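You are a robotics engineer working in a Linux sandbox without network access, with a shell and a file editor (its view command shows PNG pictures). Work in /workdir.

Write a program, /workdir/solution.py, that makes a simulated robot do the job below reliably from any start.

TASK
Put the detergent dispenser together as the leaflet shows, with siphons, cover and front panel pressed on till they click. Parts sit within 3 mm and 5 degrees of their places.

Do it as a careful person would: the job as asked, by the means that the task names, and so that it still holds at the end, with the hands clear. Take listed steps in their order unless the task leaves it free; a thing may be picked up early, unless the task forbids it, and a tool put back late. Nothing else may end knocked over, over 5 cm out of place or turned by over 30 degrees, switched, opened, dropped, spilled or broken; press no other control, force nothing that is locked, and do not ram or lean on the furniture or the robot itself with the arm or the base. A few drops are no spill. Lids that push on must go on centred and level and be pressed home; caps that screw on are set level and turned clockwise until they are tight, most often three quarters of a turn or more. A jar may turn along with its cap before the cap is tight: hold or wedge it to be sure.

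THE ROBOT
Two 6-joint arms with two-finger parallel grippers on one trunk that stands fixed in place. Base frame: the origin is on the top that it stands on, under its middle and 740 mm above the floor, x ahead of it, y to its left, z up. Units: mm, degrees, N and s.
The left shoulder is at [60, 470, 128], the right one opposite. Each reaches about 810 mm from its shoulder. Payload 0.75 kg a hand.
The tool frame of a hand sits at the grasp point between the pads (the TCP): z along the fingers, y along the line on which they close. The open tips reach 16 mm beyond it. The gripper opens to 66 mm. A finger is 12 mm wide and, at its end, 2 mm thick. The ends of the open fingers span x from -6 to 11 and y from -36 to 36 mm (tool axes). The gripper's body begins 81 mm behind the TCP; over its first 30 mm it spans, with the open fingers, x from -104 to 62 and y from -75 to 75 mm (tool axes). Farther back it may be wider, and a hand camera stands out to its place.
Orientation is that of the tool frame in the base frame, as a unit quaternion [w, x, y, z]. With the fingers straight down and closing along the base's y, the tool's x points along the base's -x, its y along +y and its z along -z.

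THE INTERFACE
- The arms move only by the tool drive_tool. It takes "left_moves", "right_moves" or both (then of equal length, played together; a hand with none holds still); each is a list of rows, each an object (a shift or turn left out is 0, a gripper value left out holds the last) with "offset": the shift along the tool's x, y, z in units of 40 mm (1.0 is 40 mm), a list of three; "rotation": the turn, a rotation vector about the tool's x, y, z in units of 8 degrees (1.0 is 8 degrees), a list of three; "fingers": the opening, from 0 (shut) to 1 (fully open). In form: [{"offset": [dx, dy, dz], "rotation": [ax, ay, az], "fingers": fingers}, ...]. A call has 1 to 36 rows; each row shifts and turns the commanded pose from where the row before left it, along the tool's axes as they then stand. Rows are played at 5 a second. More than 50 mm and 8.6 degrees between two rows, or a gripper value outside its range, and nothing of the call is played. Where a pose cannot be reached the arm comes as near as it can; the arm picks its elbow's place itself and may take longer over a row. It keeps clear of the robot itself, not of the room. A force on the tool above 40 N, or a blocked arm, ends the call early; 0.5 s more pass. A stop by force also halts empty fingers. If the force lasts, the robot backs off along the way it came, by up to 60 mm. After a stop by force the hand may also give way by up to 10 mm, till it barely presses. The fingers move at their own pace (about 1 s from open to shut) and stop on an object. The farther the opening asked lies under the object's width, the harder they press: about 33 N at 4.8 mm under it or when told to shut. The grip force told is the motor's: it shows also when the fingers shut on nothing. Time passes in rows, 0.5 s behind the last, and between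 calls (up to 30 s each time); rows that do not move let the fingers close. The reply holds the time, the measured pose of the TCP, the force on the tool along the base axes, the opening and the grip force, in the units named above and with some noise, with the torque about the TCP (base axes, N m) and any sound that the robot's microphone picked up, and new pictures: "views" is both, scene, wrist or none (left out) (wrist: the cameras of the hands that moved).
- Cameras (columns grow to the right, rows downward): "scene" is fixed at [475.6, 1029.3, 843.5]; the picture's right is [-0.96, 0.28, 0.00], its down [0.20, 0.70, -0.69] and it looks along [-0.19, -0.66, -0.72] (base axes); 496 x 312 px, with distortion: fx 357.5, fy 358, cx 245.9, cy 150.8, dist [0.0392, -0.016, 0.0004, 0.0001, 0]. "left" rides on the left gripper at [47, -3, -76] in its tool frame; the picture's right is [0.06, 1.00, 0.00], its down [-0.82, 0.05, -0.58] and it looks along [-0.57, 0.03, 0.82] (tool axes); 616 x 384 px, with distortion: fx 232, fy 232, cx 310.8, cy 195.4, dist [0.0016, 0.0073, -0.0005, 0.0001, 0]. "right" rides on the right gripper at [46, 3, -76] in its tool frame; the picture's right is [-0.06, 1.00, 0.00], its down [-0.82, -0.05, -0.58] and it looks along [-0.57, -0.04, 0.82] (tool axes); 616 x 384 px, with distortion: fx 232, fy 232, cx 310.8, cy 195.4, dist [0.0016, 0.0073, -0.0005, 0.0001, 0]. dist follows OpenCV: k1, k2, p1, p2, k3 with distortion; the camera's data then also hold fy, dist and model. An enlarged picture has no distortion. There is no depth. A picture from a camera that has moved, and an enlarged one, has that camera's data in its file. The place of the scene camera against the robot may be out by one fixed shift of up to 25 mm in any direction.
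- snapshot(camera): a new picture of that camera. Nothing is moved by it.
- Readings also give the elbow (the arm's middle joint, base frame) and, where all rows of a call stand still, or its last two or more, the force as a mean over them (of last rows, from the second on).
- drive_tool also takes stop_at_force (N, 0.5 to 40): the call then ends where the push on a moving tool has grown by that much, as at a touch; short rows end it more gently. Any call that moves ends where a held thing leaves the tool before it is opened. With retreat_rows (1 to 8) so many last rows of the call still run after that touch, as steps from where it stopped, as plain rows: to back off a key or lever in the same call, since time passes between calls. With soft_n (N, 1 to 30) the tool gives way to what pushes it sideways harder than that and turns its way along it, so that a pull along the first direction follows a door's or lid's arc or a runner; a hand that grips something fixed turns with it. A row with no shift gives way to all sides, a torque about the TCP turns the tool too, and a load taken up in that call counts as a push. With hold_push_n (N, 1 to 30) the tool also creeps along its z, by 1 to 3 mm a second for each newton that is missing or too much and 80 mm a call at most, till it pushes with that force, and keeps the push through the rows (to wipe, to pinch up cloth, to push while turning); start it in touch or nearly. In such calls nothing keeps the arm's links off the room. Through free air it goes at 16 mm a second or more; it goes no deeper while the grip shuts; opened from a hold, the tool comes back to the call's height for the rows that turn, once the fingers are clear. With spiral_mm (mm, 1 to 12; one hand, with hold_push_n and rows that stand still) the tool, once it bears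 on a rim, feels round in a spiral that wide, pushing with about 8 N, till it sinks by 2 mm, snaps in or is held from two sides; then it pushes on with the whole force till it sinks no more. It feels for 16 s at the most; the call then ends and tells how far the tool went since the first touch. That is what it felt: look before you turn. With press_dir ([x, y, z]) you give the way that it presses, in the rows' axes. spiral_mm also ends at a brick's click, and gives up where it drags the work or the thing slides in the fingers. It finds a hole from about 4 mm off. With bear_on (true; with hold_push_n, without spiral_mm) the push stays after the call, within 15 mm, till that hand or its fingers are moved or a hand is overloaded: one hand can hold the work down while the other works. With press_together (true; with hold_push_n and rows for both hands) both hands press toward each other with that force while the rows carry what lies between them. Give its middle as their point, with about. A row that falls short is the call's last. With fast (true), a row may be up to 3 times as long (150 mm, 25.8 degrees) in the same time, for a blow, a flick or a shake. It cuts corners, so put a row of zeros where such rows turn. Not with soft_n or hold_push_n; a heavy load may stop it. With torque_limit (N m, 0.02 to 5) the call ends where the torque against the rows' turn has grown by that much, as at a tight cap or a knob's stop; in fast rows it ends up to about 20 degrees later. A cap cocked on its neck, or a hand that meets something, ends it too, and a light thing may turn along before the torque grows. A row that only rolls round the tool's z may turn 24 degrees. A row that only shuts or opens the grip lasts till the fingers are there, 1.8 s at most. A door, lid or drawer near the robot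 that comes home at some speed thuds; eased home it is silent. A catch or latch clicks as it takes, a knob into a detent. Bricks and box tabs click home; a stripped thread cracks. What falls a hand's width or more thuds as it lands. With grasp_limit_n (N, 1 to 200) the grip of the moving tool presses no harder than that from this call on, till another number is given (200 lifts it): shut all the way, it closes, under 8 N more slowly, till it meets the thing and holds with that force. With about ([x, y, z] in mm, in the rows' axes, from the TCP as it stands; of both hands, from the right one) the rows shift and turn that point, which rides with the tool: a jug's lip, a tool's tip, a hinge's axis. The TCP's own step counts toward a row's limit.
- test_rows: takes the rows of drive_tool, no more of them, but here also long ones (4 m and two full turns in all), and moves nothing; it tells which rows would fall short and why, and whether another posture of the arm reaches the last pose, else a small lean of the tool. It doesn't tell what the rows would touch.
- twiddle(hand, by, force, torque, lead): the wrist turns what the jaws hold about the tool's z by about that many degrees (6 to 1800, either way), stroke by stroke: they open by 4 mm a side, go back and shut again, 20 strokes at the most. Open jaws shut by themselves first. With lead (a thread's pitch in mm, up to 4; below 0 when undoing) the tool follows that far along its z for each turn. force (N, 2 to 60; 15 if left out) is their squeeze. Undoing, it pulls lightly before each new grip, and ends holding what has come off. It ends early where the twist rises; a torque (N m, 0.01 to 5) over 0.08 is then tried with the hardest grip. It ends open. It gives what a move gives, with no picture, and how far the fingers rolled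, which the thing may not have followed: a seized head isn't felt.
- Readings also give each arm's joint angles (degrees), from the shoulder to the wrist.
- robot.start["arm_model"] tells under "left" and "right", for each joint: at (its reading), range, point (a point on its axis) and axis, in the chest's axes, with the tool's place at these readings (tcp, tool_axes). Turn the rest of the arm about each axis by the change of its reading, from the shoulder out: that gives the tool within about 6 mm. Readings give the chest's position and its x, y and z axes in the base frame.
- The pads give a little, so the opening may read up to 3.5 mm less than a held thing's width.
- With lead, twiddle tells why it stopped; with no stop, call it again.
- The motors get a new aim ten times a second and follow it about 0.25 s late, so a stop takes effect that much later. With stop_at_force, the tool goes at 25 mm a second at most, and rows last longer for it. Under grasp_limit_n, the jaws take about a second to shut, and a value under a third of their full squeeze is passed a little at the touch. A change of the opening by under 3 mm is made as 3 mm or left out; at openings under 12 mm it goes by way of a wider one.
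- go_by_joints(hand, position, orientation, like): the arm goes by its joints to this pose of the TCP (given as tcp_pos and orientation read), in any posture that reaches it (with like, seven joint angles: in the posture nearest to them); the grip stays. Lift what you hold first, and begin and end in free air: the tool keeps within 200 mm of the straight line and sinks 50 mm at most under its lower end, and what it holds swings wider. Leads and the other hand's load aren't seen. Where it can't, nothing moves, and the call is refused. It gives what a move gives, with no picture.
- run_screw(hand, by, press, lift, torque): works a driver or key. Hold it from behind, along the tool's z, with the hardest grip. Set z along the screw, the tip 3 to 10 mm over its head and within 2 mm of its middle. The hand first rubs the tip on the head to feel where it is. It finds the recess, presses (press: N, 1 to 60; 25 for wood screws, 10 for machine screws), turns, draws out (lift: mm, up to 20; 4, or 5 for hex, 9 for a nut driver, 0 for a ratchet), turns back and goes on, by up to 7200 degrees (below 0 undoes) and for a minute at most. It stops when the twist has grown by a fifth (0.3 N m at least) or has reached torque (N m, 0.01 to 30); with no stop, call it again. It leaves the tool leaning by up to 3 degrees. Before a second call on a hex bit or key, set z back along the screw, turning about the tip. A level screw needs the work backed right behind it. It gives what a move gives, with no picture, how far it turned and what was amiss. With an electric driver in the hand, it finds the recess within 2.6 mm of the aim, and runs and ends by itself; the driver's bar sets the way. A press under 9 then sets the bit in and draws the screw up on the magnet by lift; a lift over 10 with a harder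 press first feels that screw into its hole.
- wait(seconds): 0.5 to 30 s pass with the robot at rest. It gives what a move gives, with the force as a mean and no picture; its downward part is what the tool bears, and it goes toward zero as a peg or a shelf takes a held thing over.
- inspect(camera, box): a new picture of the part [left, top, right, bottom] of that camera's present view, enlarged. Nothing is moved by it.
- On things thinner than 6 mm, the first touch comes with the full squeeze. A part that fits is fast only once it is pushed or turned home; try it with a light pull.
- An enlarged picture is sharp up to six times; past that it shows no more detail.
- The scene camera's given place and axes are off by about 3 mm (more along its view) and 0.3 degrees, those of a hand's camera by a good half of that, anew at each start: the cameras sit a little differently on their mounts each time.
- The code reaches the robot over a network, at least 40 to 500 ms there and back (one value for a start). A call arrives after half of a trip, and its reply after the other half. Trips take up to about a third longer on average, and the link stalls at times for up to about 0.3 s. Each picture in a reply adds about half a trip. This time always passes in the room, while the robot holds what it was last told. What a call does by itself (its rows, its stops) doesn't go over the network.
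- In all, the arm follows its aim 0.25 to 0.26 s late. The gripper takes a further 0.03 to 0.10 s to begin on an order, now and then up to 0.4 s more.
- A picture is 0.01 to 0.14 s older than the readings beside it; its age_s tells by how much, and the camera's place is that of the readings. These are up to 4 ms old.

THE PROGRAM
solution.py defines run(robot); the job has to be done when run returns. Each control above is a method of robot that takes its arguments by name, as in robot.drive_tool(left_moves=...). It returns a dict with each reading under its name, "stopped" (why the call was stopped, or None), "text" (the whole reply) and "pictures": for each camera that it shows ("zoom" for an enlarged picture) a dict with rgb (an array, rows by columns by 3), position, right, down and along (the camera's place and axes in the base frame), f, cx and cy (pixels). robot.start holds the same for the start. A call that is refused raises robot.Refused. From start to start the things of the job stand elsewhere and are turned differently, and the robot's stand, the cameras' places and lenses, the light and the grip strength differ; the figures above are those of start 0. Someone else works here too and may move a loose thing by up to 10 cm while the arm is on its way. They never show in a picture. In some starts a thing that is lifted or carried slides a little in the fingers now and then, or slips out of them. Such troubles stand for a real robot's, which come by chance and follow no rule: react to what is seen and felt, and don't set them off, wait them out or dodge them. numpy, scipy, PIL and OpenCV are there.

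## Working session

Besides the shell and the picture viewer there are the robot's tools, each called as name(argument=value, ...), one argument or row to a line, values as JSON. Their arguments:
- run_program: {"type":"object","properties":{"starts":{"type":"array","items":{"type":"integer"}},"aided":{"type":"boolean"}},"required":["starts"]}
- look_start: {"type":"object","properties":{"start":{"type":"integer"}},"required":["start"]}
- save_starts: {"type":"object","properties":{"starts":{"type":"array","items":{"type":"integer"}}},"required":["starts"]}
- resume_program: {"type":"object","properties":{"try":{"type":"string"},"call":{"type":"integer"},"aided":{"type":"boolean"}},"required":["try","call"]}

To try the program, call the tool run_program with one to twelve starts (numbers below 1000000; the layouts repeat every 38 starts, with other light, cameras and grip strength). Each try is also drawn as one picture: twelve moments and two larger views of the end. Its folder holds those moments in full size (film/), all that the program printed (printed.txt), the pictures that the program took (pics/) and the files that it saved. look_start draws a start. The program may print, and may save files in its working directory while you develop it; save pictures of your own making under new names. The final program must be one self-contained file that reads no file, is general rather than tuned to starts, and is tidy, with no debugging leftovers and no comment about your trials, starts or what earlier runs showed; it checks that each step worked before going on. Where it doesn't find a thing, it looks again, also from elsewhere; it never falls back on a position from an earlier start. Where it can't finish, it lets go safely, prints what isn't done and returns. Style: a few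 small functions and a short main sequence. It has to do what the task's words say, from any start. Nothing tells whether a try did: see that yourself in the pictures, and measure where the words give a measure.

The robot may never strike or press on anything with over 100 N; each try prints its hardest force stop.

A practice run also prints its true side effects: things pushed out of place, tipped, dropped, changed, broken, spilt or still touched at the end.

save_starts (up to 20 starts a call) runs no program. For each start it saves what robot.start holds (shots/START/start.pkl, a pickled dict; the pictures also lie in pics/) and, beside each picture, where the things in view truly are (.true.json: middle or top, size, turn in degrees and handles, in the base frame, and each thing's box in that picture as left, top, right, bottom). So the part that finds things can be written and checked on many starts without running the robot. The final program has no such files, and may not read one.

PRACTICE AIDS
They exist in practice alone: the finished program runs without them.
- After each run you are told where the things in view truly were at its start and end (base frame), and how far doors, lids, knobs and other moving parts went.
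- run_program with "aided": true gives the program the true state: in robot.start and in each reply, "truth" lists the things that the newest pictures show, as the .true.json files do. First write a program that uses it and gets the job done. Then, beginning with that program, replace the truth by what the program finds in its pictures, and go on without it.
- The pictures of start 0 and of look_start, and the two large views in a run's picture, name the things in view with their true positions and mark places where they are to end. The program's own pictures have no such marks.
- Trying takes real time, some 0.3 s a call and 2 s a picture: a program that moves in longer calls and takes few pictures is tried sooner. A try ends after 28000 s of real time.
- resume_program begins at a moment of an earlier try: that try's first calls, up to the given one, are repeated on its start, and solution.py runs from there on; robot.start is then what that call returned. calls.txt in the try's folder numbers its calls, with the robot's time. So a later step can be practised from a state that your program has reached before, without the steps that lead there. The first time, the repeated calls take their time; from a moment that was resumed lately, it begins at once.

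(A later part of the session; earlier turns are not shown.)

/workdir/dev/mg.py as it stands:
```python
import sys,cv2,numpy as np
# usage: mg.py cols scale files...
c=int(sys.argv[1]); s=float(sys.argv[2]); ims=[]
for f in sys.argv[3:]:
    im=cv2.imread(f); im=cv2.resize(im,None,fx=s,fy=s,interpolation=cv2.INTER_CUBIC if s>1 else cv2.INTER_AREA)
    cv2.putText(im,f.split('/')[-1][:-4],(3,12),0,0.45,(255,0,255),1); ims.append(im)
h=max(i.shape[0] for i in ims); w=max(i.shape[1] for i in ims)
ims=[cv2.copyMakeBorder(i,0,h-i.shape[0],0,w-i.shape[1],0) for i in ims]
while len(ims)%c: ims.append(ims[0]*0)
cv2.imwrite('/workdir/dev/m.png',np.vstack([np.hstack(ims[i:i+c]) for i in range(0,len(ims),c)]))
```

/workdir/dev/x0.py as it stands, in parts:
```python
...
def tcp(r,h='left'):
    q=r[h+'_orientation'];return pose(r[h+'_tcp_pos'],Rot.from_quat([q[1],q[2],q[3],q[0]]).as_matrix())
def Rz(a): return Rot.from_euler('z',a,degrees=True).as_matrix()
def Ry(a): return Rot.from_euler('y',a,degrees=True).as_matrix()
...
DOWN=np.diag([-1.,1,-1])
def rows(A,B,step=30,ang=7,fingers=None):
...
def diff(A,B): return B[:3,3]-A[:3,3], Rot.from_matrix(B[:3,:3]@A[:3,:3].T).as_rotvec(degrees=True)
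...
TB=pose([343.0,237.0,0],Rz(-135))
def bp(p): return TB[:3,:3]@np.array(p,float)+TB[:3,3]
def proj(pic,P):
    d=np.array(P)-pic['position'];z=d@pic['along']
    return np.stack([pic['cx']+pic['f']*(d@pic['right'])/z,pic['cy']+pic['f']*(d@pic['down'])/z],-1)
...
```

run_program(
  starts=[28],
  aided=true,
)

```text
start 28: the program ran to its end; ended at 73 s after 59 calls; force stops 0; side effects: none; picture: runs/006_start28/film.png
truly, at the start (base frame, mm): long divider middle [516.0, 382.0, 35.0], turned -45.0 degrees; liquid baffle middle [467.0, 332.0, 38.0], turned -45.0 degrees; softener insert middle [283.0, 42.0, 31.0], turned -135.0 degrees; bleach insert middle [219.0, 106.0, 31.0], turned -135.0 degrees; softener siphon middle [173.0, 194.0, 29.0], turned -135.0 degrees; bleach siphon middle [131.0, 152.0, 29.0], turned -135.0 degrees; insert cover middle [148.0, 14.0, 24.0], turned -135.0 degrees; front panel middle [568.0, 434.0, 47.0], turned 135.0 degrees; detergent dispenser middle [356.0, 224.0, 37.0], turned -135.0 degrees; grey work board middle [343.0, 237.0, 12.0], turned -135.0 degrees; dispenser leaflet middle [530.0, 38.0, 133.0], turned -134.0 degrees
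truly, at the end (base frame, mm): long divider middle [516.0, 382.0, 35.0], turned -45.0 degrees; liquid baffle middle [467.0, 332.0, 38.0], turned -45.0 degrees; softener insert middle [283.0, 42.0, 31.0], turned -135.0 degrees; bleach insert middle [219.0, 106.0, 31.0], turned -135.0 degrees; softener siphon middle [173.0, 194.0, 29.0], turned -135.0 degrees; bleach siphon middle [131.0, 152.0, 29.0], turned -135.0 degrees; insert cover middle [148.0, 14.0, 24.0], turned -135.0 degrees; front panel middle [568.0, 434.0, 47.0], turned 135.0 degrees; detergent dispenser middle [356.0, 224.0, 37.0], turned -135.0 degrees; grey work board middle [343.0, 237.0, 12.0], turned -135.0 degrees; dispenser leaflet middle [530.0, 38.0, 133.0], turned -134.0 degrees; yellow t-shirt middle [-162.0, -115.0, 26.0], its own corners (two of the hem, then the upper outer ends) [[-155.0, -133.0, 1.0], [-138.0, -68.0, 1.0], [-127.0, -27.0, 5.0], [-166.0, -214.0, 1.0]], the middle of its top edge [-81.0, -34.0, 1.0], 24% lying open
1.4, -4.8] q [39.0, -10.9, 0.0, 106.6, 5.5, 66.8, -70.2]
23 go [406.9 319.5 190. ] err [-45.2  41.7  32.4] [ -5.5 -14.1  18.2] F [-6.0, 3.5, -4.6] q [31.0, -21.2, 0.0, 116.9, -20.1, 64.4, 71.2]
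24 go [406.9 319.5 159. ] err [-35.1  37.7  40.8] [ -6.3 -14.6  18.4] F [-0.1, -1.6, 4.6] q [30.5, -18.9, 0.0, 119.5, -20.8, 58.9, 73.2]
29 go [406.9 319.5 190. ] err [-41.8  43.7  26.2] [ -5.3 -13.7  19.3] F [-0.7, 0.0, -5.4] q [30.3, -20.1, 0.0, 117.0, -20.2, 64.0, 71.9]
30 go [531.4 422.8 190. ] err [-88.8  75.3  45. ] [ -6.2 -13.8  19.1] F [-8.4, -2.8, -4.5] q [-5.6, -7.5, 0.0, 99.3, 3.0, 69.6, 28.4]
31 go [531.4 422.8 159.6] err [-75.3  76.5  53.4] [ -6.5 -14.5  19.3] F [0.7, -0.8, 4.0] q [-5.7, -5.0, 0.0, 100.9, 3.2, 65.0, 28.4]
36 go [545.  406.9 210.7] err [-88.9  87.   50.3] [ -6.5 -14.2  19.8] F [-12.9, -0.1, -7.3] q [0.8, 16.8, 0.0, 62.5, -9.2, 113.0, -26.3]
39 go [545.  406.9 210.7] err [-88.1  87.5  50.8] [ -6.4 -14.1  19.7] F [-13.0, -0.3, -6.2] q [0.8, 17.0, 0.0, 62.1, -9.3, 113.1, -26.5]
40 go [478.3 516.1 210.7] err [-115.4   57.4   20. ] [ -6.4 -13.7  18.9] F [5.2, 4.3, 4.1] q [-39.5, -22.1, 0.0, 120.6, 38.4, 65.6, -77.4]
41 go [478.3 516.1 142.4] err [-99.2  53.3  27.7] [ -6.4 -14.6  19.5] F [0.3, 0.8, 4.0] q [-36.6, -17.4, 0.0, 129.0, 43.7, 53.0, -85.1]
44 go [478.3 516.1 190. ] err [-110.7   50.8   13.6] [ -7.2 -13.5  18.6] F [-0.4, -1.1, -6.5] q [-38.0, -20.7, 0.0, 124.9, 40.4, 61.0, -80.3]
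45 go [234.2  95.5 190. ] err [43.   5.1 23.5] [ -5.4 -14.8  18.6] F [-6.1, 11.2, -5.0] q [59.9, 18.4, 0.0, 68.2, -0.7, 99.8, 34.2]
46 go [234.2  95.5 142.5] err [51.8 -6.1 30.3] [ -5.8 -14.9  18.8] F [0.7, -2.0, 4.1] q [59.5, 21.1, 0.0, 71.8, -0.6, 93.1, 34.2]
49 go [234.2  95.5 190. ] err [41.9 -0.9 12.9] [ -4.  -14.2  18.7] F [1.4, 1.0, -4.2] q [60.3, 20.5, 0.0, 67.0, -0.6, 100.4, 34.9]
50 go [144.5 213.3 190. ] err [ 12.6 -37.6 -11.7] [ -5.  -15.   19.1] F [2.2, -7.5, 1.9] q [84.2, -17.3, 0.0, 121.0, -21.7, 64.7, 34.7]
51 go [144.5 213.3 136.5] err [ 22.2 -40.3  -4.2] [ -5.7 -15.   18.6] F [0.1, -0.1, 4.0] q [82.1, -14.2, 0.0, 127.5, -23.8, 54.0, 36.6]
55 go [144.5 213.3 208.3] err [  8.8 -35.  -18.7] [ -4.4 -15.1  19.3] F [0.4, -0.2, -5.4] q [85.2, -18.0, 0.0, 119.3, -21.8, 67.8, 35.0]
56 go [142.9  43.7 208.3] err [ 58.  -26.8  10.3] [ -5.3 -15.1  18.6] F [-5.3, 17.0, -7.4] q [75.8, 36.8, 0.0, 37.8, -8.3, 117.6, 18.5]
57 go [142.9  43.7 208.3] err [ 58.  -27.6  11. ] [ -5.1 -14.9  18.7] F [-5.0, 18.1, -8.1] q [75.8, 37.2, 0.0, 36.9, -8.3, 118.1, 18.5]
```

```bash
cd /workdir; cut -c1-200 runs/006_start28/printed.txt | head -14; python3 -c "
import pickle
L=pickle.load(open('runs/006_start28/log.pkl','rb'))
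for i in (18,19,20,21,22,23): print(i,[l for l in L[i]['text'].split('\n') if not l.startswith(('right','chest'))])
"; python3 dev/mg.py 3 1 $(ls runs/006_start28/pics/*.png | grep -E 'left|zoom' | grep -v 000_ | head -12)
```

```text
1 go [354.2 230.  270.8] err [-30.7  36.3  32.7] [ -5.7 -14.7  19.7] F [-8.3, 6.7, -7.7] q [37.3, 10.4, 0.0, 64.4, 0.9, 125.4, 13.6]
4 go [354.2 230.  270.8] err [-30.4  35.9  32.8] [ -5.6 -14.7  19.7] F [-7.5, 6.6, -7.5] q [37.3, 10.5, 0.0, 64.3, 0.9, 125.4, 13.6]
5 go [262.3 321.9 270.8] err [-53.3  -1.1   0.5] [ -5.8 -14.6  19. ] F [3.6, -2.0, 6.3] q [63.7, -43.0, 0.0, 121.6, -19.9, 81.1, 36.8]
6 go [262.3 321.9 149.7] err [-22.5  -7.5   7.2] [ -6.3 -14.7  19. ] F [-0.9, -2.2, 4.5] q [54.4, -38.4, 0.0, 141.6, -20.0, 54.3, 36.7]
11 go [331.1 253.1 139. ] err [-4.7 19.  28.9] [ -5.7 -14.7  18.8] F [-8.4, 5.3, -2.5] q [36.3, 10.5, 0.0, 90.9, 0.4, 100.7, 11.5]
16 go [381.6 260.6 149.7] err [-10.4  36.5  36.7] [ -5.6 -13.9  18.7] F [8.1, -5.1, 1.7] q [40.0, -8.3, 0.0, 110.6, -21.7, 66.7, 102.1]
19 go [330.1 203.2 167. ] err [ 2.6 23.5 32.2] [ -5.5 -14.2  19. ] F [-7.1, 3.6, -4.9] q [39.0, -10.2, 0.0, 109.0, 5.7, 62.8, -70.5]
22 go [330.1 203.2 190. ] err [-0.8 26.5 24.4] [ -4.8 -13.7  18.8] F [0.5, 1.4, -4.8] q [39.0, -10.9, 0.0, 106.6, 5.5, 66.8, -70.2]
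23 go [406.9 319.5 190. ] err [-45.2  41.7  32.4] [ -5.5 -14.1  18.2] F [-6.0, 3.5, -4.6] q [31.0, -21.2, 0.0, 116.9, -20.1, 64.4, 71.2]
24 go [406.9 319.5 159. ] err [-35.1  37.7  40.8] [ -6.3 -14.6  18.4] F [-0.1, -1.6, 4.6] q [30.5, -18.9, 0.0, 119.5, -20.8, 58.9, 73.2]
29 go [406.9 319.5 190. ] err [-41.8  43.7  26.2] [ -5.3 -13.7  19.3] F [-0.7, 0.0, -5.4] q [30.3, -20.1, 0.0, 117.0, -20.2, 64.0, 71.9]
30 go [531.4 422.8 190. ] err [-88.8  75.3  45. ] [ -6.2 -13.8  19.1] F [-8.4, -2.8, -4.5] q [-5.6, -7.5, 0.0, 99.3, 3.0, 69.6, 28.4]
31 go [531.4 422.8 159.6] err [-75.3  76.5  53.4] [ -6.5 -14.5  19.3] F [0.7, -0.8, 4.0] q [-5.7, -5.0, 0.0, 100.9, 3.2, 65.0, 28.4]
36 go [545.  406.9 210.7] err [-88.9  87.   50.3] [ -6.5 -14.2  19.8] F [-12.9, -0.1, -7.3] q [0.8, 16.8, 0.0, 62.5, -9.2, 113.0, -26.3]
18 ['4.75 times; it has an f, cx and cy of its own']
19 ['t: 25.2', 'left_tcp_pos: [332.7, 226.7, 199.2]', 'left_orientation: [0.166, 0.796, 0.582, -0.003]', 'left_ft_force: [-7.1, 3.6, -4.9]', 'left_torque: [0.0, -0.12, 0.13]', 'left_gripper_width: 66.0', 'left_grip_force: 0.1', 'left_joint angles: [39.0, -10.2, 0.0, 109.0, 5.7, 62.8, -70.5]', 'left_elbow: [63.8, 466.9, 434.2]', "left joints allow a turn about the tool's z of: [100.0, -240.0]"]
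20 ['taken']
21 ['2.06 times; it has an f, cx and cy of its own']
22 ['t: 27.4', 'left_tcp_pos: [329.3, 229.7, 214.4]', 'left_orientation: [0.159, 0.797, 0.582, -0.004]', 'left_ft_force: [0.5, 1.4, -4.8]', 'left_torque: [-0.04, -0.06, -0.13]', 'left_gripper_width: 66.0', 'left_grip_force: 0.0', 'left_joint angles: [39.0, -10.9, 0.0, 106.6, 5.5, 66.8, -70.2]', 'left_elbow: [61.1, 469.0, 434.1]', "left joints allow a turn about the tool's z of: [100.0, -240.0]"]
23 ['t: 32.4', 'left_tcp_pos: [361.7, 361.2, 222.4]', 'left_orientation: [0.238, -0.29, 0.927, -0.026]', 'left_ft_force: [-6.0, 3.5, -4.6]', 'left_torque: [0.03, -0.11, -0.14]', 'left_gripper_width: 66.0', 'left_grip_force: 0.0', 'left_joint angles: [31.0, -21.2, 0.0, 116.9, -20.1, 64.4, 71.2]', 'left_elbow: [14.9, 496.8, 429.0]', "left joints allow a turn about the tool's z of: [240.0, -100.0]"]
```

View /workdir/dev/m.png

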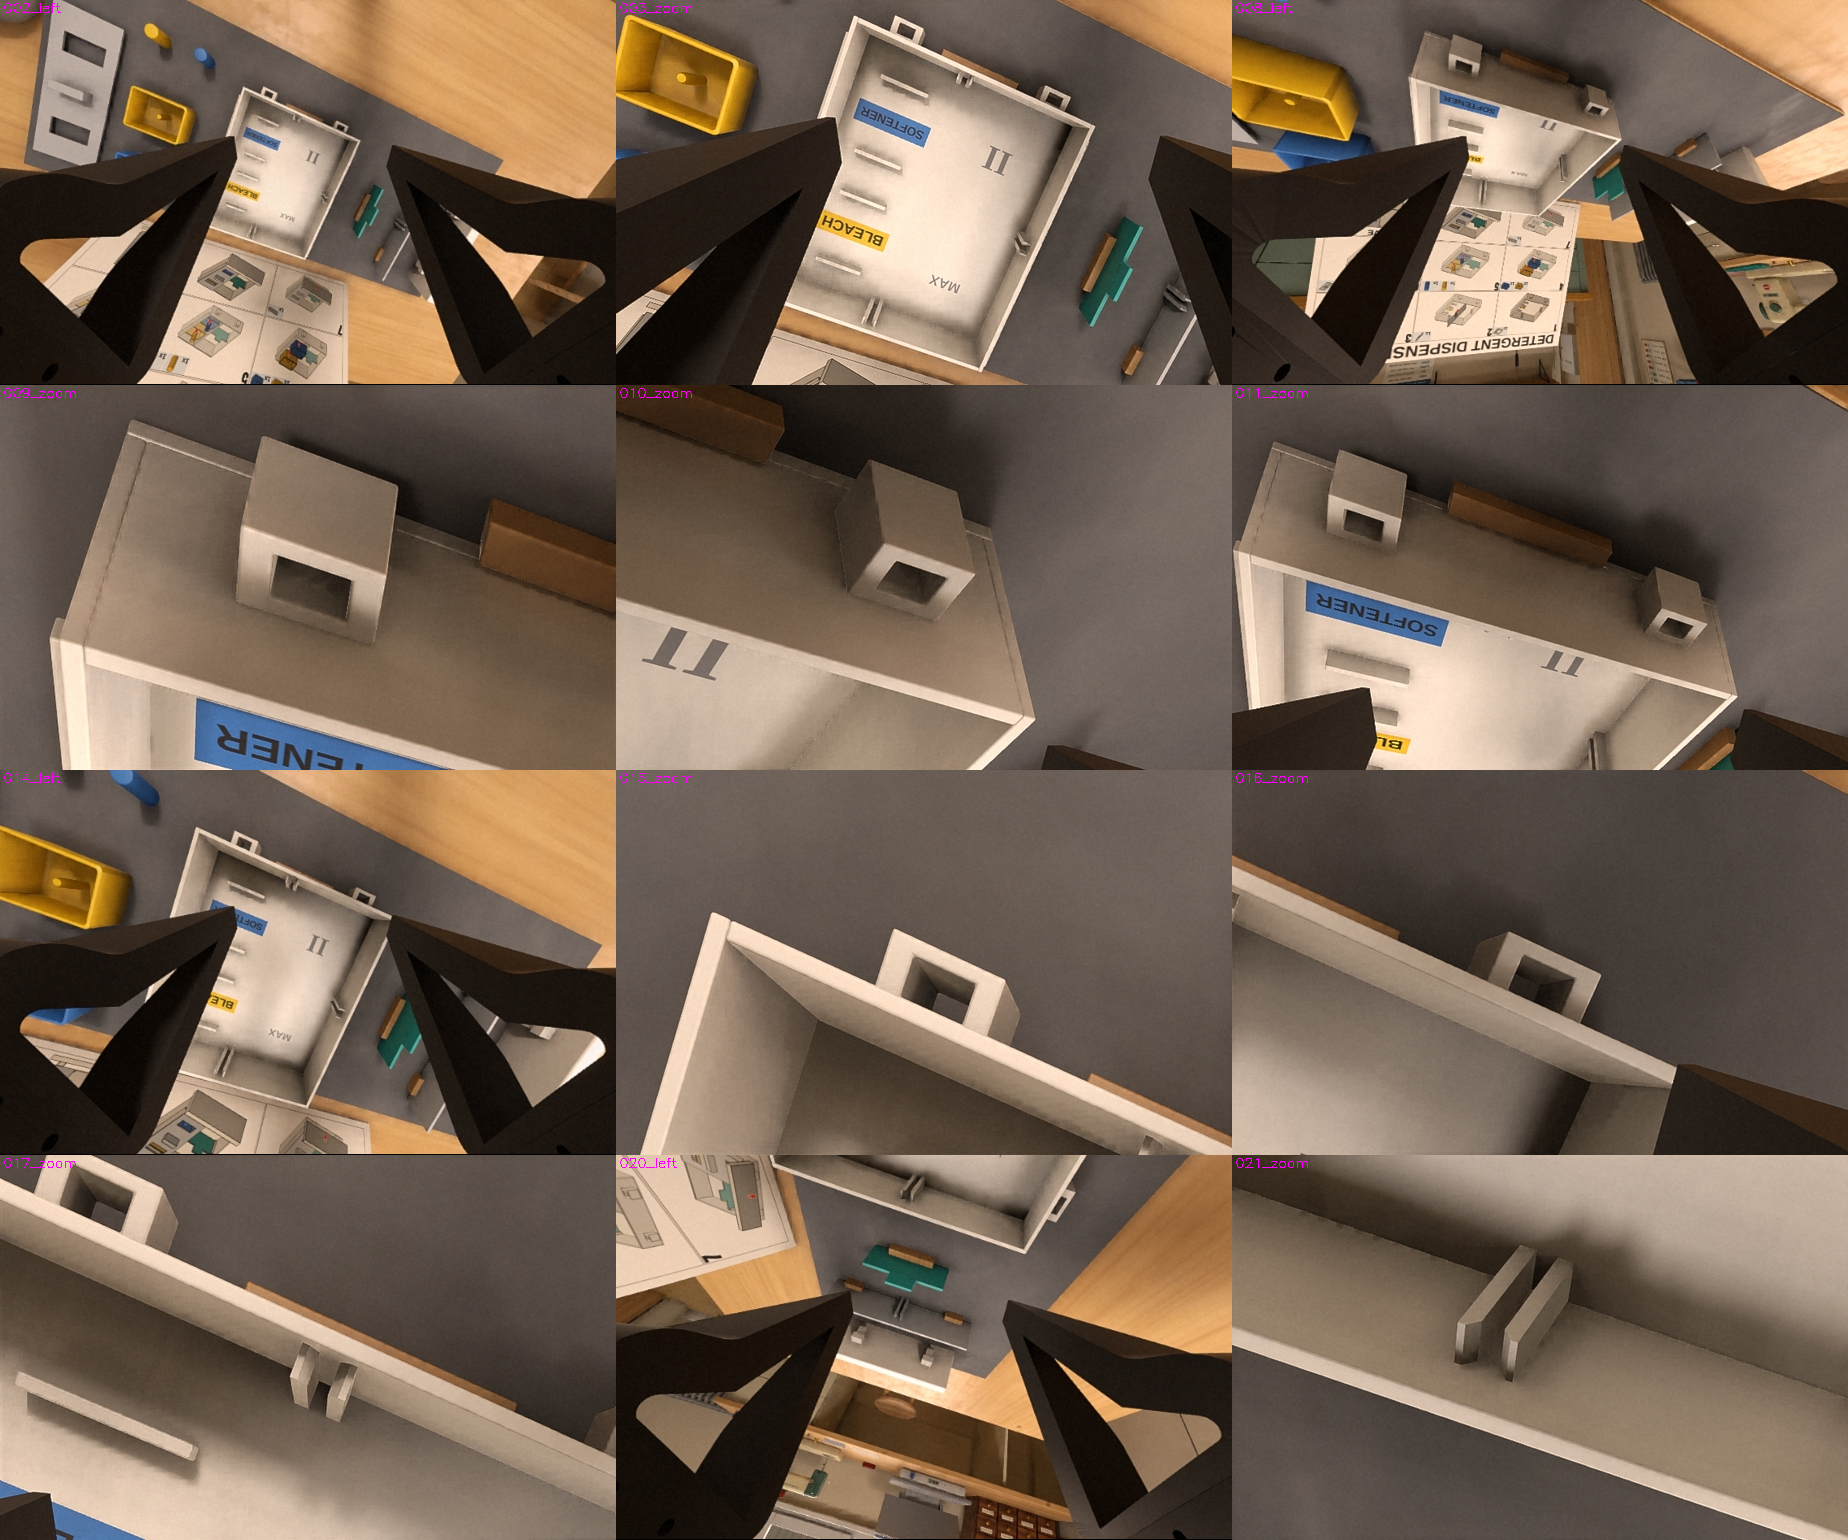

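```bash
cd /workdir; python3 dev/mg.py 3 1 $(ls runs/006_start28/pics/*.png | grep -E 'left|zoom' | grep -v 000_ | tail -n +13 | grep -v -E '02[0-4]_'| head -30 | grep -E 'zoom|037' )
```

```text
(no output)
```

View /workdir/dev/m.png

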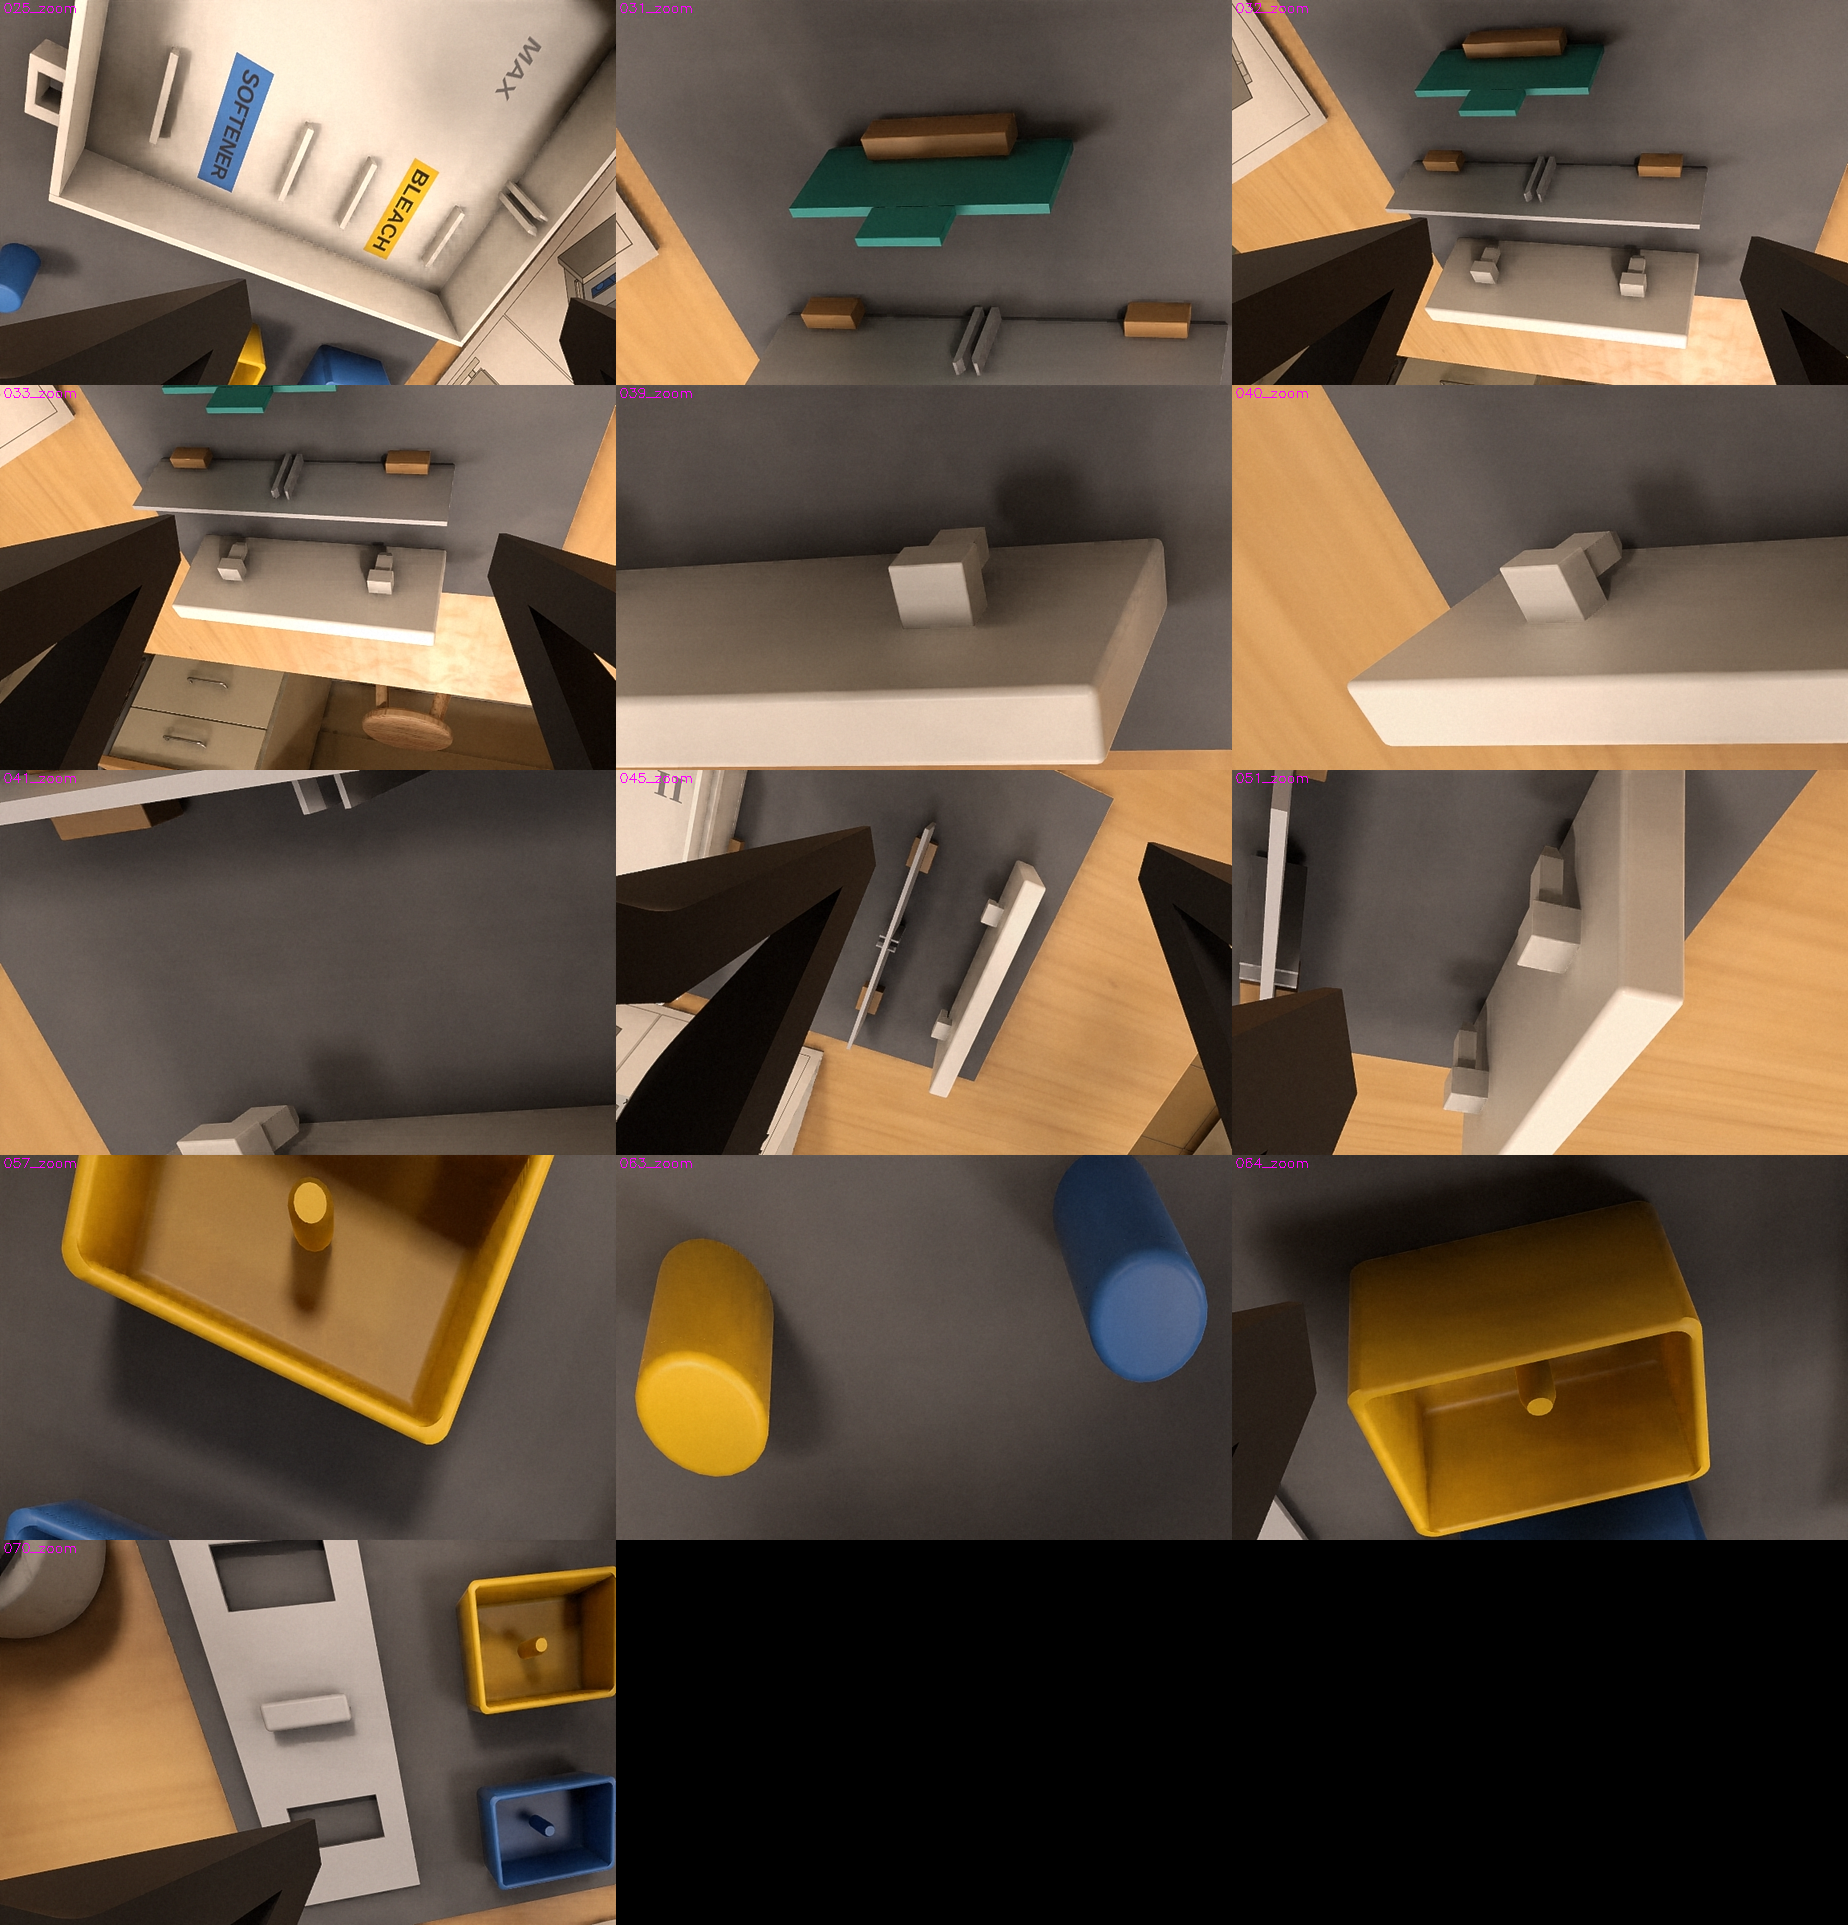

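```bash
cd /workdir
cat > dev/kin.py <<'E'
import numpy as np
from scipy.spatial.transform import Rotation as Rot
def rx(a): return Rot.from_euler('x',a,degrees=True).as_matrix()
def ry(a): return Rot.from_euler('y',a,degrees=True).as_matrix()
def rz(a): return Rot.from_euler('z',a,degrees=True).as_matrix()
def pose(p=(0,0,0),R=np.eye(3)):
    T=np.eye(4);T[:3,:3]=R;T[:3,3]=p;return T
UP,FORE,HAND,OFF=305.9,300.0,199.8,11.31
LO=np.array([-175,-104,2,-175,-105,-175.]);HI=np.array([175,70,178,175,126,175.])
def fk(q,hand):
    s=-1 if hand=='left' else 1
    A=rz(s*q[0]);B=A@ry(q[1]+q[2]);R=B@rz(s*q[3])@ry(q[4])@rz(s*q[5])
    return pose(np.array([60,-s*470,128])+UP*(A@ry(q[1]+OFF))[:,2]+FORE*B[:,2]+HAND*R[:,2],R)
def ik(T,hand,margin=2):
    s=-1 if hand=='left' else 1
    w=T[:3,3]-HAND*T[:3,2]-[60,-s*470,128];d=np.linalg.norm(w)
    if d>UP+FORE-6: return None
    az=np.degrees(np.arctan2(w[1],w[0]));lean=np.degrees(np.arctan2(np.hypot(w[0],w[1]),w[2]))
    a=lean-np.degrees(np.arccos((UP**2+d*d-FORE**2)/(2*UP*d)));b=lean+np.degrees(np.arccos((FORE**2+d*d-UP**2)/(2*FORE*d)))
    e=Rot.from_matrix((rz(az)@ry(b)).T@T[:3,:3]).as_euler('ZYZ',degrees=True)
    q=np.array([s*az,a-OFF,b-a+OFF,s*e[0],e[1],s*e[2]])
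    return q if (q>LO+margin).all() and (q<HI-margin).all() else None
E
cat > dev/x1.py <<'E'
from x0 import *
import kin
class A:
    def __init__(s,robot,hand,log): s.rb=robot;s.h=hand;s.cmd=tcp(robot.start,hand);s.log=log;s.r=robot.start
    def play(s,Ts,fingers=None,**k):
        rs=[]
        for T in Ts: rs+=rows(s.cmd,T,45,8,fingers);s.cmd=T
        while rs:
            s.r=s.rb.drive_tool(**{s.h+'_moves':rs[:36]},**k);rs=rs[36:];s.log.append(s.r)
            if s.r['stopped']: print('STOP',s.r['stopped']);s.cmd=tcp(s.r,s.h);break
        e=diff(s.cmd,tcp(s.r,s.h))
        if np.linalg.norm(e[0])>15: print('OFF',e,s.r[s.h+'_joint angles'],s.r['text'])
        return s.r
    def go(s,T,**k):
        q0,q1=kin.ik(s.cmd,s.h,0),kin.ik(T,s.h)
        assert q1 is not None,T
        n=int(max(1,np.abs(q1-q0).max()/6,np.linalg.norm(T[:3,3]-s.cmd[:3,3])/35))+1
        return s.play([kin.fk(q0+(q1-q0)*i/n,s.h) for i in range(1,n+1)]+[T,T],**k)
    def zoom(s,box):
        r=s.rb.inspect(camera=s.h,box=[int(b) for b in box]);r['hand']=s.h;s.log.append(r);return r
    def at(s,p,w):
        pic=[r for r in s.log if s.h in r.get('pictures',{})][-1]['pictures'][s.h]
        c=proj(pic,bp(p));h=w*384/616
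        c=np.clip(c,[w/2,h/2],[616-w/2,384-h/2])
        return s.zoom([c[0]-w/2,c[1]-h/2,c[0]+w/2,c[1]+h/2])
def camat(p,az,tilt):
    R=Rz(az-135)@Ry(-tilt)@DOWN
    return pose(bp(p)-R@np.array([47,-3,-76]),R)
E
cd dev; python3 -c "
from x1 import *
d=pickle.load(open('../shots/0/start.pkl','rb'))
for h in('left','right'): print(kin.ik(tcp(d,h),h),d[h+'_joint angles'])
for p,az,t in (([0,-90,450],90,5),([-270,-70,420],100,0),([230,-70,420],80,0),([-270,-100,450],100,5),([230,-100,450],80,5)): print(p,kin.ik(camat(p,az,t),'left'))
for p,az,t in (([470,130,300],193,40),([470,130,250],193,50),([430,130,330],193,35),([400,120,330],193,35)): T=camat(p,az,t);print(p,kin.ik(T,'right'),np.linalg.inv(TB)@T[:,3])
"
cd ..; cat > solution.py <<'E'
import sys,time; sys.path.insert(0,'/workdir/dev')
from x1 import *
def run(robot):
    t0=time.time()
    log=[robot.start];L=A(robot,'left',log);R=A(robot,'right',log)
    L.go(camat([0,-90,450],90,5),views='wrist')
    L.at([0,25,30],250)
    R.go(camat([470,130,300],193,40),views='wrist')
    R.at([0,25,60],170)
    L.go(camat([-270,-100,450],100,5),views='wrist')
    L.at([-250,25,30],300)
    L.go(camat([230,-100,450],80,5),views='wrist')
    L.at([170,25,30],280)
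    pickle.dump(log,open('log.pkl','wb'))
    print('real',t0,time.time()-t0)
E
```

```text
[ 27.9 -13.7  79.8   0.  114.9  28.1] [28.0, -13.6, 0.0, 79.8, 0.0, 114.9, 28.0]
[ 0.  -3.8 99.5 -0.1 85.4  0. ] [0.0, -3.7, 0.0, 99.3, -0.1, 85.5, 0.0]
[0, -90, 450] [ 38.   -1.5  61.9   0.7 114.6  -6.7]
[-270, -70, 420] None
[230, -70, 420] [ 75.3  13.8  48.6  -0.  117.6  20.3]
[-270, -100, 450] None
[230, -100, 450] [ 78.3   9.5  47.5  -2.2 118.4  22.2]
[470, 130, 300] [ 86.1 -21.1 111.9 -21.8  54.7  35.2] [388. 108. 272.   1.]
[470, 130, 250] [ 88.6 -23.4 125.2 -38.3  39.   52.3] [384.5 107.2 237.2   1. ]
[430, 130, 330] [ 79.8 -13.1  98.4 -13.9  62.4  24.7] [350.7 108.6 294.7   1. ]
[400, 120, 330] [ 78.2  -7.4  92.5 -13.   62.1  23. ] [320.7  98.6 294.7   1. ]
```

run_program(
  starts=[0,1,2],
  aided=true,
)

```text
start 0: the program crashed; ended at 7 s after 4 calls; force stops 0; side effects: none; picture: runs/007_start0/film.png
truly, at the start (base frame, mm): long divider middle [516.0, 382.0, 35.0], turned -45.0 degrees; liquid baffle middle [467.0, 332.0, 38.0], turned -45.0 degrees; softener insert middle [272.0, 46.0, 31.0], turned -153.0 degrees; bleach insert middle [219.0, 106.0, 31.0], turned -135.0 degrees; softener siphon middle [153.0, 197.0, 19.0], turned -58.0 degrees; bleach siphon middle [131.0, 152.0, 29.0], turned -135.0 degrees; insert cover middle [148.0, 14.0, 24.0], turned -135.0 degrees; front panel middle [611.0, 490.0, 24.0], turned -103.0 degrees; detergent dispenser middle [356.0, 224.0, 37.0], turned -135.0 degrees; grey work board middle [343.0, 237.0, 12.0], turned -135.0 degrees
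truly, at the end (base frame, mm): long divider middle [516.0, 382.0, 35.0], turned -45.0 degrees; liquid baffle middle [467.0, 332.0, 38.0], turned -45.0 degrees; softener insert middle [272.0, 46.0, 31.0], turned -153.0 degrees; bleach insert middle [219.0, 106.0, 31.0], turned -135.0 degrees; softener siphon middle [153.0, 197.0, 19.0], turned -58.0 degrees; bleach siphon middle [131.0, 152.0, 29.0], turned -135.0 degrees; insert cover middle [148.0, 14.0, 24.0], turned -135.0 degrees; front panel middle [611.0, 490.0, 24.0], turned -103.0 degrees; detergent dispenser middle [356.0, 224.0, 37.0], turned -135.0 degrees; grey work board middle [343.0, 237.0, 12.0], turned -135.0 degrees; yellow t-shirt middle [-162.0, -115.0, 26.0], its own corners (two of the hem, then the upper outer ends) [[-155.0, -133.0, 1.0], [-138.0, -68.0, 1.0], [-127.0, -27.0, 5.0], [-166.0, -214.0, 1.0]], the middle of its top edge [-81.0, -34.0, 1.0], 24% lying open; dispenser leaflet middle [524.0, 41.0, 133.0], turned -135.0 degrees
Traceback (most recent call last):
  File "solution.py", line 10, in run
    L.go(camat([-270,-100,450],100,5),views='wrist')
    ~~~~^^^^^^^^^^^^^^^^^^^^^^^^^^^^^^^^^^^^^^^^^^^^
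  File "/workdir/dev/x1.py", line 16, in go
    assert q1 is not None,T
           ^^^^^^^^^^^^^^
AssertionError: [[ -0.8   0.6   0.1 508.7]
 [  0.6   0.8  -0.  470.4]
 [ -0.1   0.   -1.  378.4]
 [  0.    0.    0.    1. ]]

start 1: the program crashed; ended at 7 s after 4 calls; force stops 0; side effects: none; picture: runs/007_start1/film.png
truly, at the start (base frame, mm): long divider middle [466.0, 362.0, 28.0], turned 135.0 degrees; liquid baffle middle [465.0, 331.0, 38.0], turned -45.0 degrees; softener insert middle [283.0, 42.0, 31.0], turned -135.0 degrees; bleach insert middle [197.0, 98.0, 31.0], turned -40.0 degrees; softener siphon middle [185.0, 204.0, 19.0], turned 158.0 degrees; bleach siphon middle [129.0, 132.0, 19.0], turned -147.0 degrees; insert cover middle [148.0, 14.0, 24.0], turned -135.0 degrees; front panel middle [625.0, 469.0, 22.0], turned 136.0 degrees; detergent dispenser middle [356.0, 224.0, 37.0], turned -135.0 degrees; grey work board middle [343.0, 237.0, 12.0], turned -135.0 degrees
truly, at the end (base frame, mm): long divider middle [466.0, 362.0, 28.0], turned 135.0 degrees; liquid baffle middle [465.0, 331.0, 38.0], turned -45.0 degrees; softener insert middle [283.0, 42.0, 31.0], turned -135.0 degrees; bleach insert middle [197.0, 98.0, 31.0], turned -40.0 degrees; softener siphon middle [185.0, 204.0, 19.0], turned 158.0 degrees; bleach siphon middle [129.0, 132.0, 19.0], turned -147.0 degrees; insert cover middle [148.0, 14.0, 24.0], turned -135.0 degrees; front panel middle [625.0, 469.0, 22.0], turned 136.0 degrees; detergent dispenser middle [356.0, 224.0, 37.0], turned -135.0 degrees; grey work board middle [343.0, 237.0, 12.0], turned -135.0 degrees; yellow t-shirt middle [-162.0, -115.0, 26.0], its own corners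 (two of the hem, then the upper outer ends) [[-155.0, -133.0, 1.0], [-138.0, -68.0, 1.0], [-127.0, -27.0, 5.0], [-166.0, -214.0, 1.0]], the middle of its top edge [-81.0, -34.0, 1.0], 24% lying open; dispenser leaflet middle [546.0, 53.0, 133.0], turned -133.0 degrees
Traceback (most recent call last):
  File "solution.py", line 10, in run
    L.go(camat([-270,-100,450],100,5),views='wrist')
    ~~~~^^^^^^^^^^^^^^^^^^^^^^^^^^^^^^^^^^^^^^^^^^^^
  File "/workdir/dev/x1.py", line 16, in go
    assert q1 is not None,T
           ^^^^^^^^^^^^^^
AssertionError: [[ -0.8   0.6   0.1 508.7]
 [  0.6   0.8  -0.  470.4]
 [ -0.1   0.   -1.  378.4]
 [  0.    0.    0.    1. ]]

start 2: the program crashed; ended at 9 s after 4 calls; force stops 0; side effects: none; picture: runs/007_start2/film.png
truly, at the start (base frame, mm): long divider middle [447.0, 301.0, 19.0], turned 136.0 degrees; liquid baffle middle [467.0, 332.0, 38.0], turned -45.0 degrees; softener insert middle [301.0, 17.0, 31.0], turned -45.0 degrees; bleach insert middle [193.0, 101.0, 31.0], turned 172.0 degrees; softener siphon middle [173.0, 194.0, 29.0], turned -135.0 degrees; bleach siphon middle [131.0, 152.0, 29.0], turned -135.0 degrees; insert cover middle [148.0, 14.0, 24.0], turned -135.0 degrees; front panel middle [564.0, 420.0, 25.0], turned 32.0 degrees; detergent dispenser middle [356.0, 224.0, 37.0], turned -135.0 degrees; grey work board middle [343.0, 237.0, 12.0], turned -135.0 degrees; dispenser leaflet middle [560.0, 54.0, 133.0], turned -134.0 degrees
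truly, at the end (base frame, mm): long divider middle [447.0, 301.0, 19.0], turned 136.0 degrees; liquid baffle middle [467.0, 332.0, 38.0], turned -45.0 degrees; softener insert middle [301.0, 17.0, 31.0], turned -45.0 degrees; bleach insert middle [193.0, 101.0, 31.0], turned 172.0 degrees; softener siphon middle [173.0, 194.0, 29.0], turned -135.0 degrees; bleach siphon middle [131.0, 152.0, 29.0], turned -135.0 degrees; insert cover middle [148.0, 14.0, 24.0], turned -135.0 degrees; front panel middle [564.0, 420.0, 25.0], turned 32.0 degrees; detergent dispenser middle [356.0, 224.0, 37.0], turned -135.0 degrees; grey work board middle [343.0, 237.0, 12.0], turned -135.0 degrees; yellow t-shirt middle [-162.0, -115.0, 26.0], its own corners (two of the hem, then the upper outer ends) [[-155.0, -133.0, 1.0], [-138.0, -68.0, 1.0], [-127.0, -27.0, 5.0], [-166.0, -214.0, 1.0]], the middle of its top edge [-81.0, -34.0, 1.0], 24% lying open; dispenser leaflet middle [560.0, 54.0, 133.0], turned -134.0 degrees
Traceback (most recent call last):
  File "solution.py", line 10, in run
    L.go(camat([-270,-100,450],100,5),views='wrist')
    ~~~~^^^^^^^^^^^^^^^^^^^^^^^^^^^^^^^^^^^^^^^^^^^^
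  File "/workdir/dev/x1.py", line 16, in go
    assert q1 is not None,T
           ^^^^^^^^^^^^^^
AssertionError: [[ -0.8   0.6   0.1 508.7]
 [  0.6   0.8  -0.  470.4]
 [ -0.1   0.   -1.  378.4]
 [  0.    0.    0.    1. ]]
```

```bash
cd /workdir; cat > dev/crop.py <<'E'
import pickle,json,cv2,numpy as np
ims=[]
for s in range(38):
    d=pickle.load(open(f'shots/{s}/start.pkl','rb'))
    th={t['name']:t for t in json.load(open(f'shots/{s}/pics/000_scene.true.json'))['things']}
    t=th.get('front panel')
    if t is None or t['tilt']==0: continue
    row=[]
    for c in('scene','left'):
        p=d['pictures'][c];v=np.array(t['centre'])-p['position'];z=v@p['along']
        u=[p['cx']+p['f']*(v@p['right'])/z,p['cy']+p['f']*(v@p['down'])/z];k=180/(p['f']*240/z)
        M=np.array([[k,0,90-k*u[0]],[0,k,90-k*u[1]]])
        row.append(cv2.warpAffine(p['rgb'][...,::-1],M,(180,180),flags=cv2.INTER_CUBIC))
    im=np.hstack(row).copy();cv2.putText(im,f"{s} t{t['tilt']} {t['foot_top_z']}",(3,12),0,0.45,(255,0,255),1);ims.append(im)
while len(ims)%5: ims.append(ims[0]*0)
cv2.imwrite('dev/m.png',np.vstack([np.hstack(ims[i:i+5]) for i in range(0,len(ims),5)]))
E
python3 dev/crop.py
```

```text
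(no output)
```

View /workdir/dev/m.png

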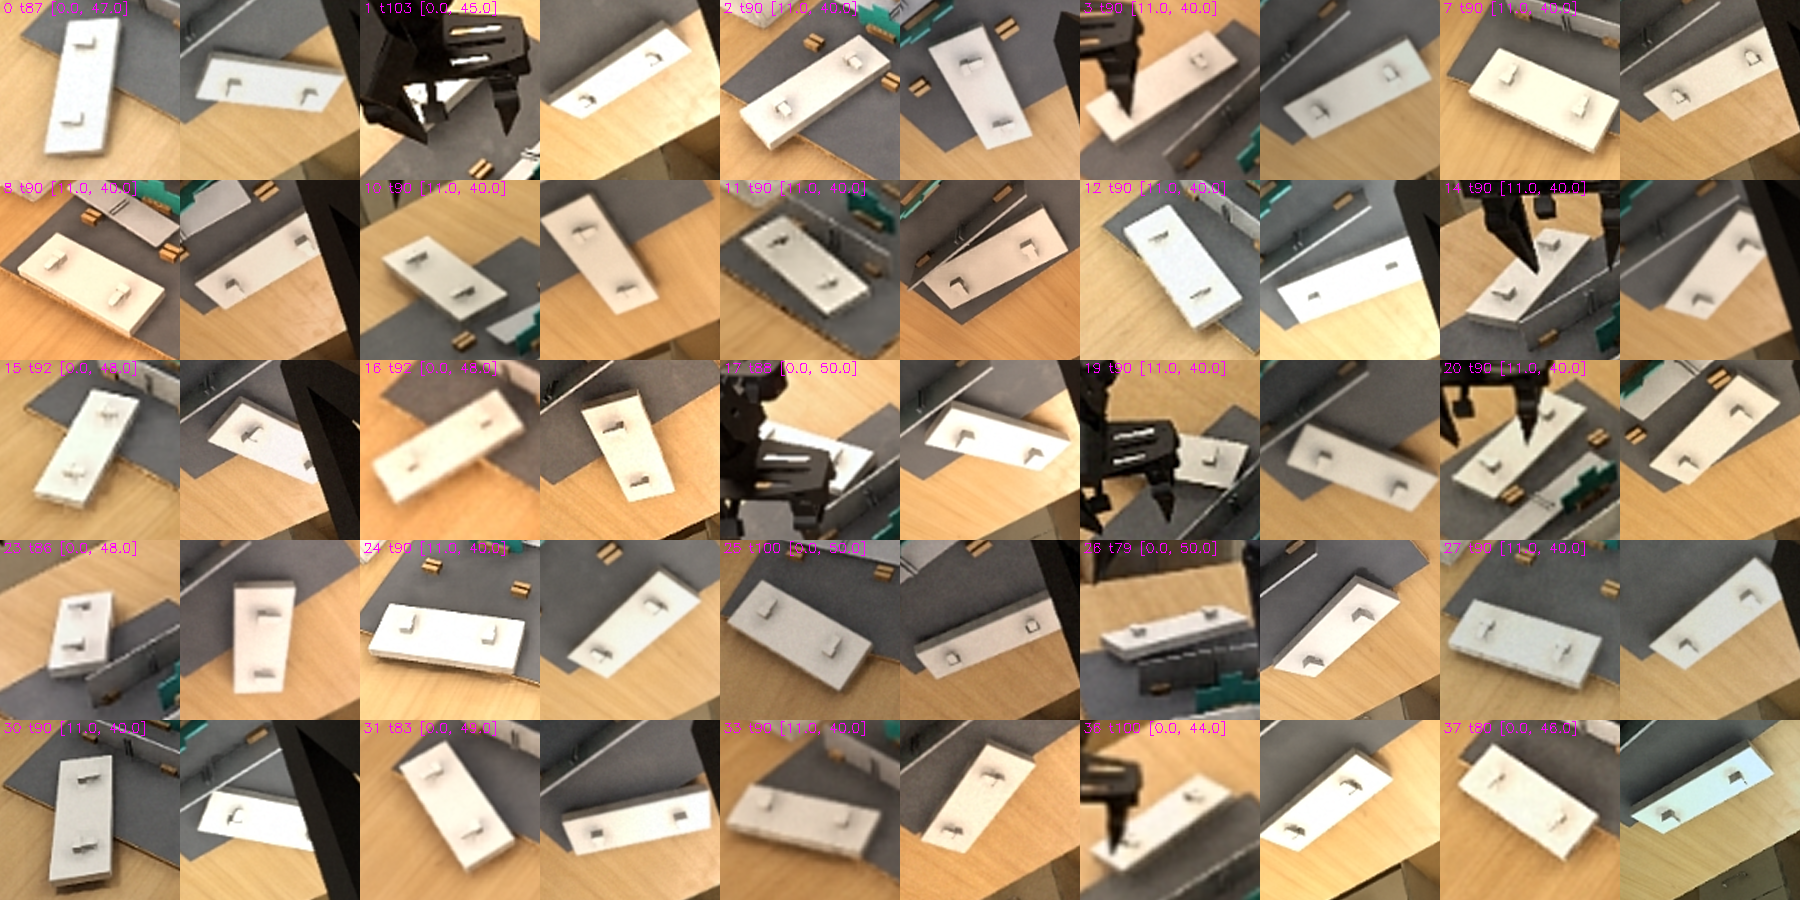

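```bash
cd /workdir/dev; python3 -c "
from x1 import *
for p,az,t in (([-250,-110,420],100,10),([-270,-100,400],100,8),([-270,-60,380],100,0)): print(p,kin.ik(camat(p,az,t),'left'))
"
cd ..; sed -i 's/camat(\[-270,-100,450\],100,5)/camat([-270,-100,400],100,8)/' solution.py; python3 dev/mg.py 3 1 runs/007_start{0,1,2}/pics/00[2-4]_*.png
```

```text
[-250, -110, 420] [ -1.4  17.3  42.    6.4 112.6 -33.5]
[-270, -100, 400] [ -1.9  21.6  39.7   5.2 112.3 -34.7]
[-270, -60, 380] None
```

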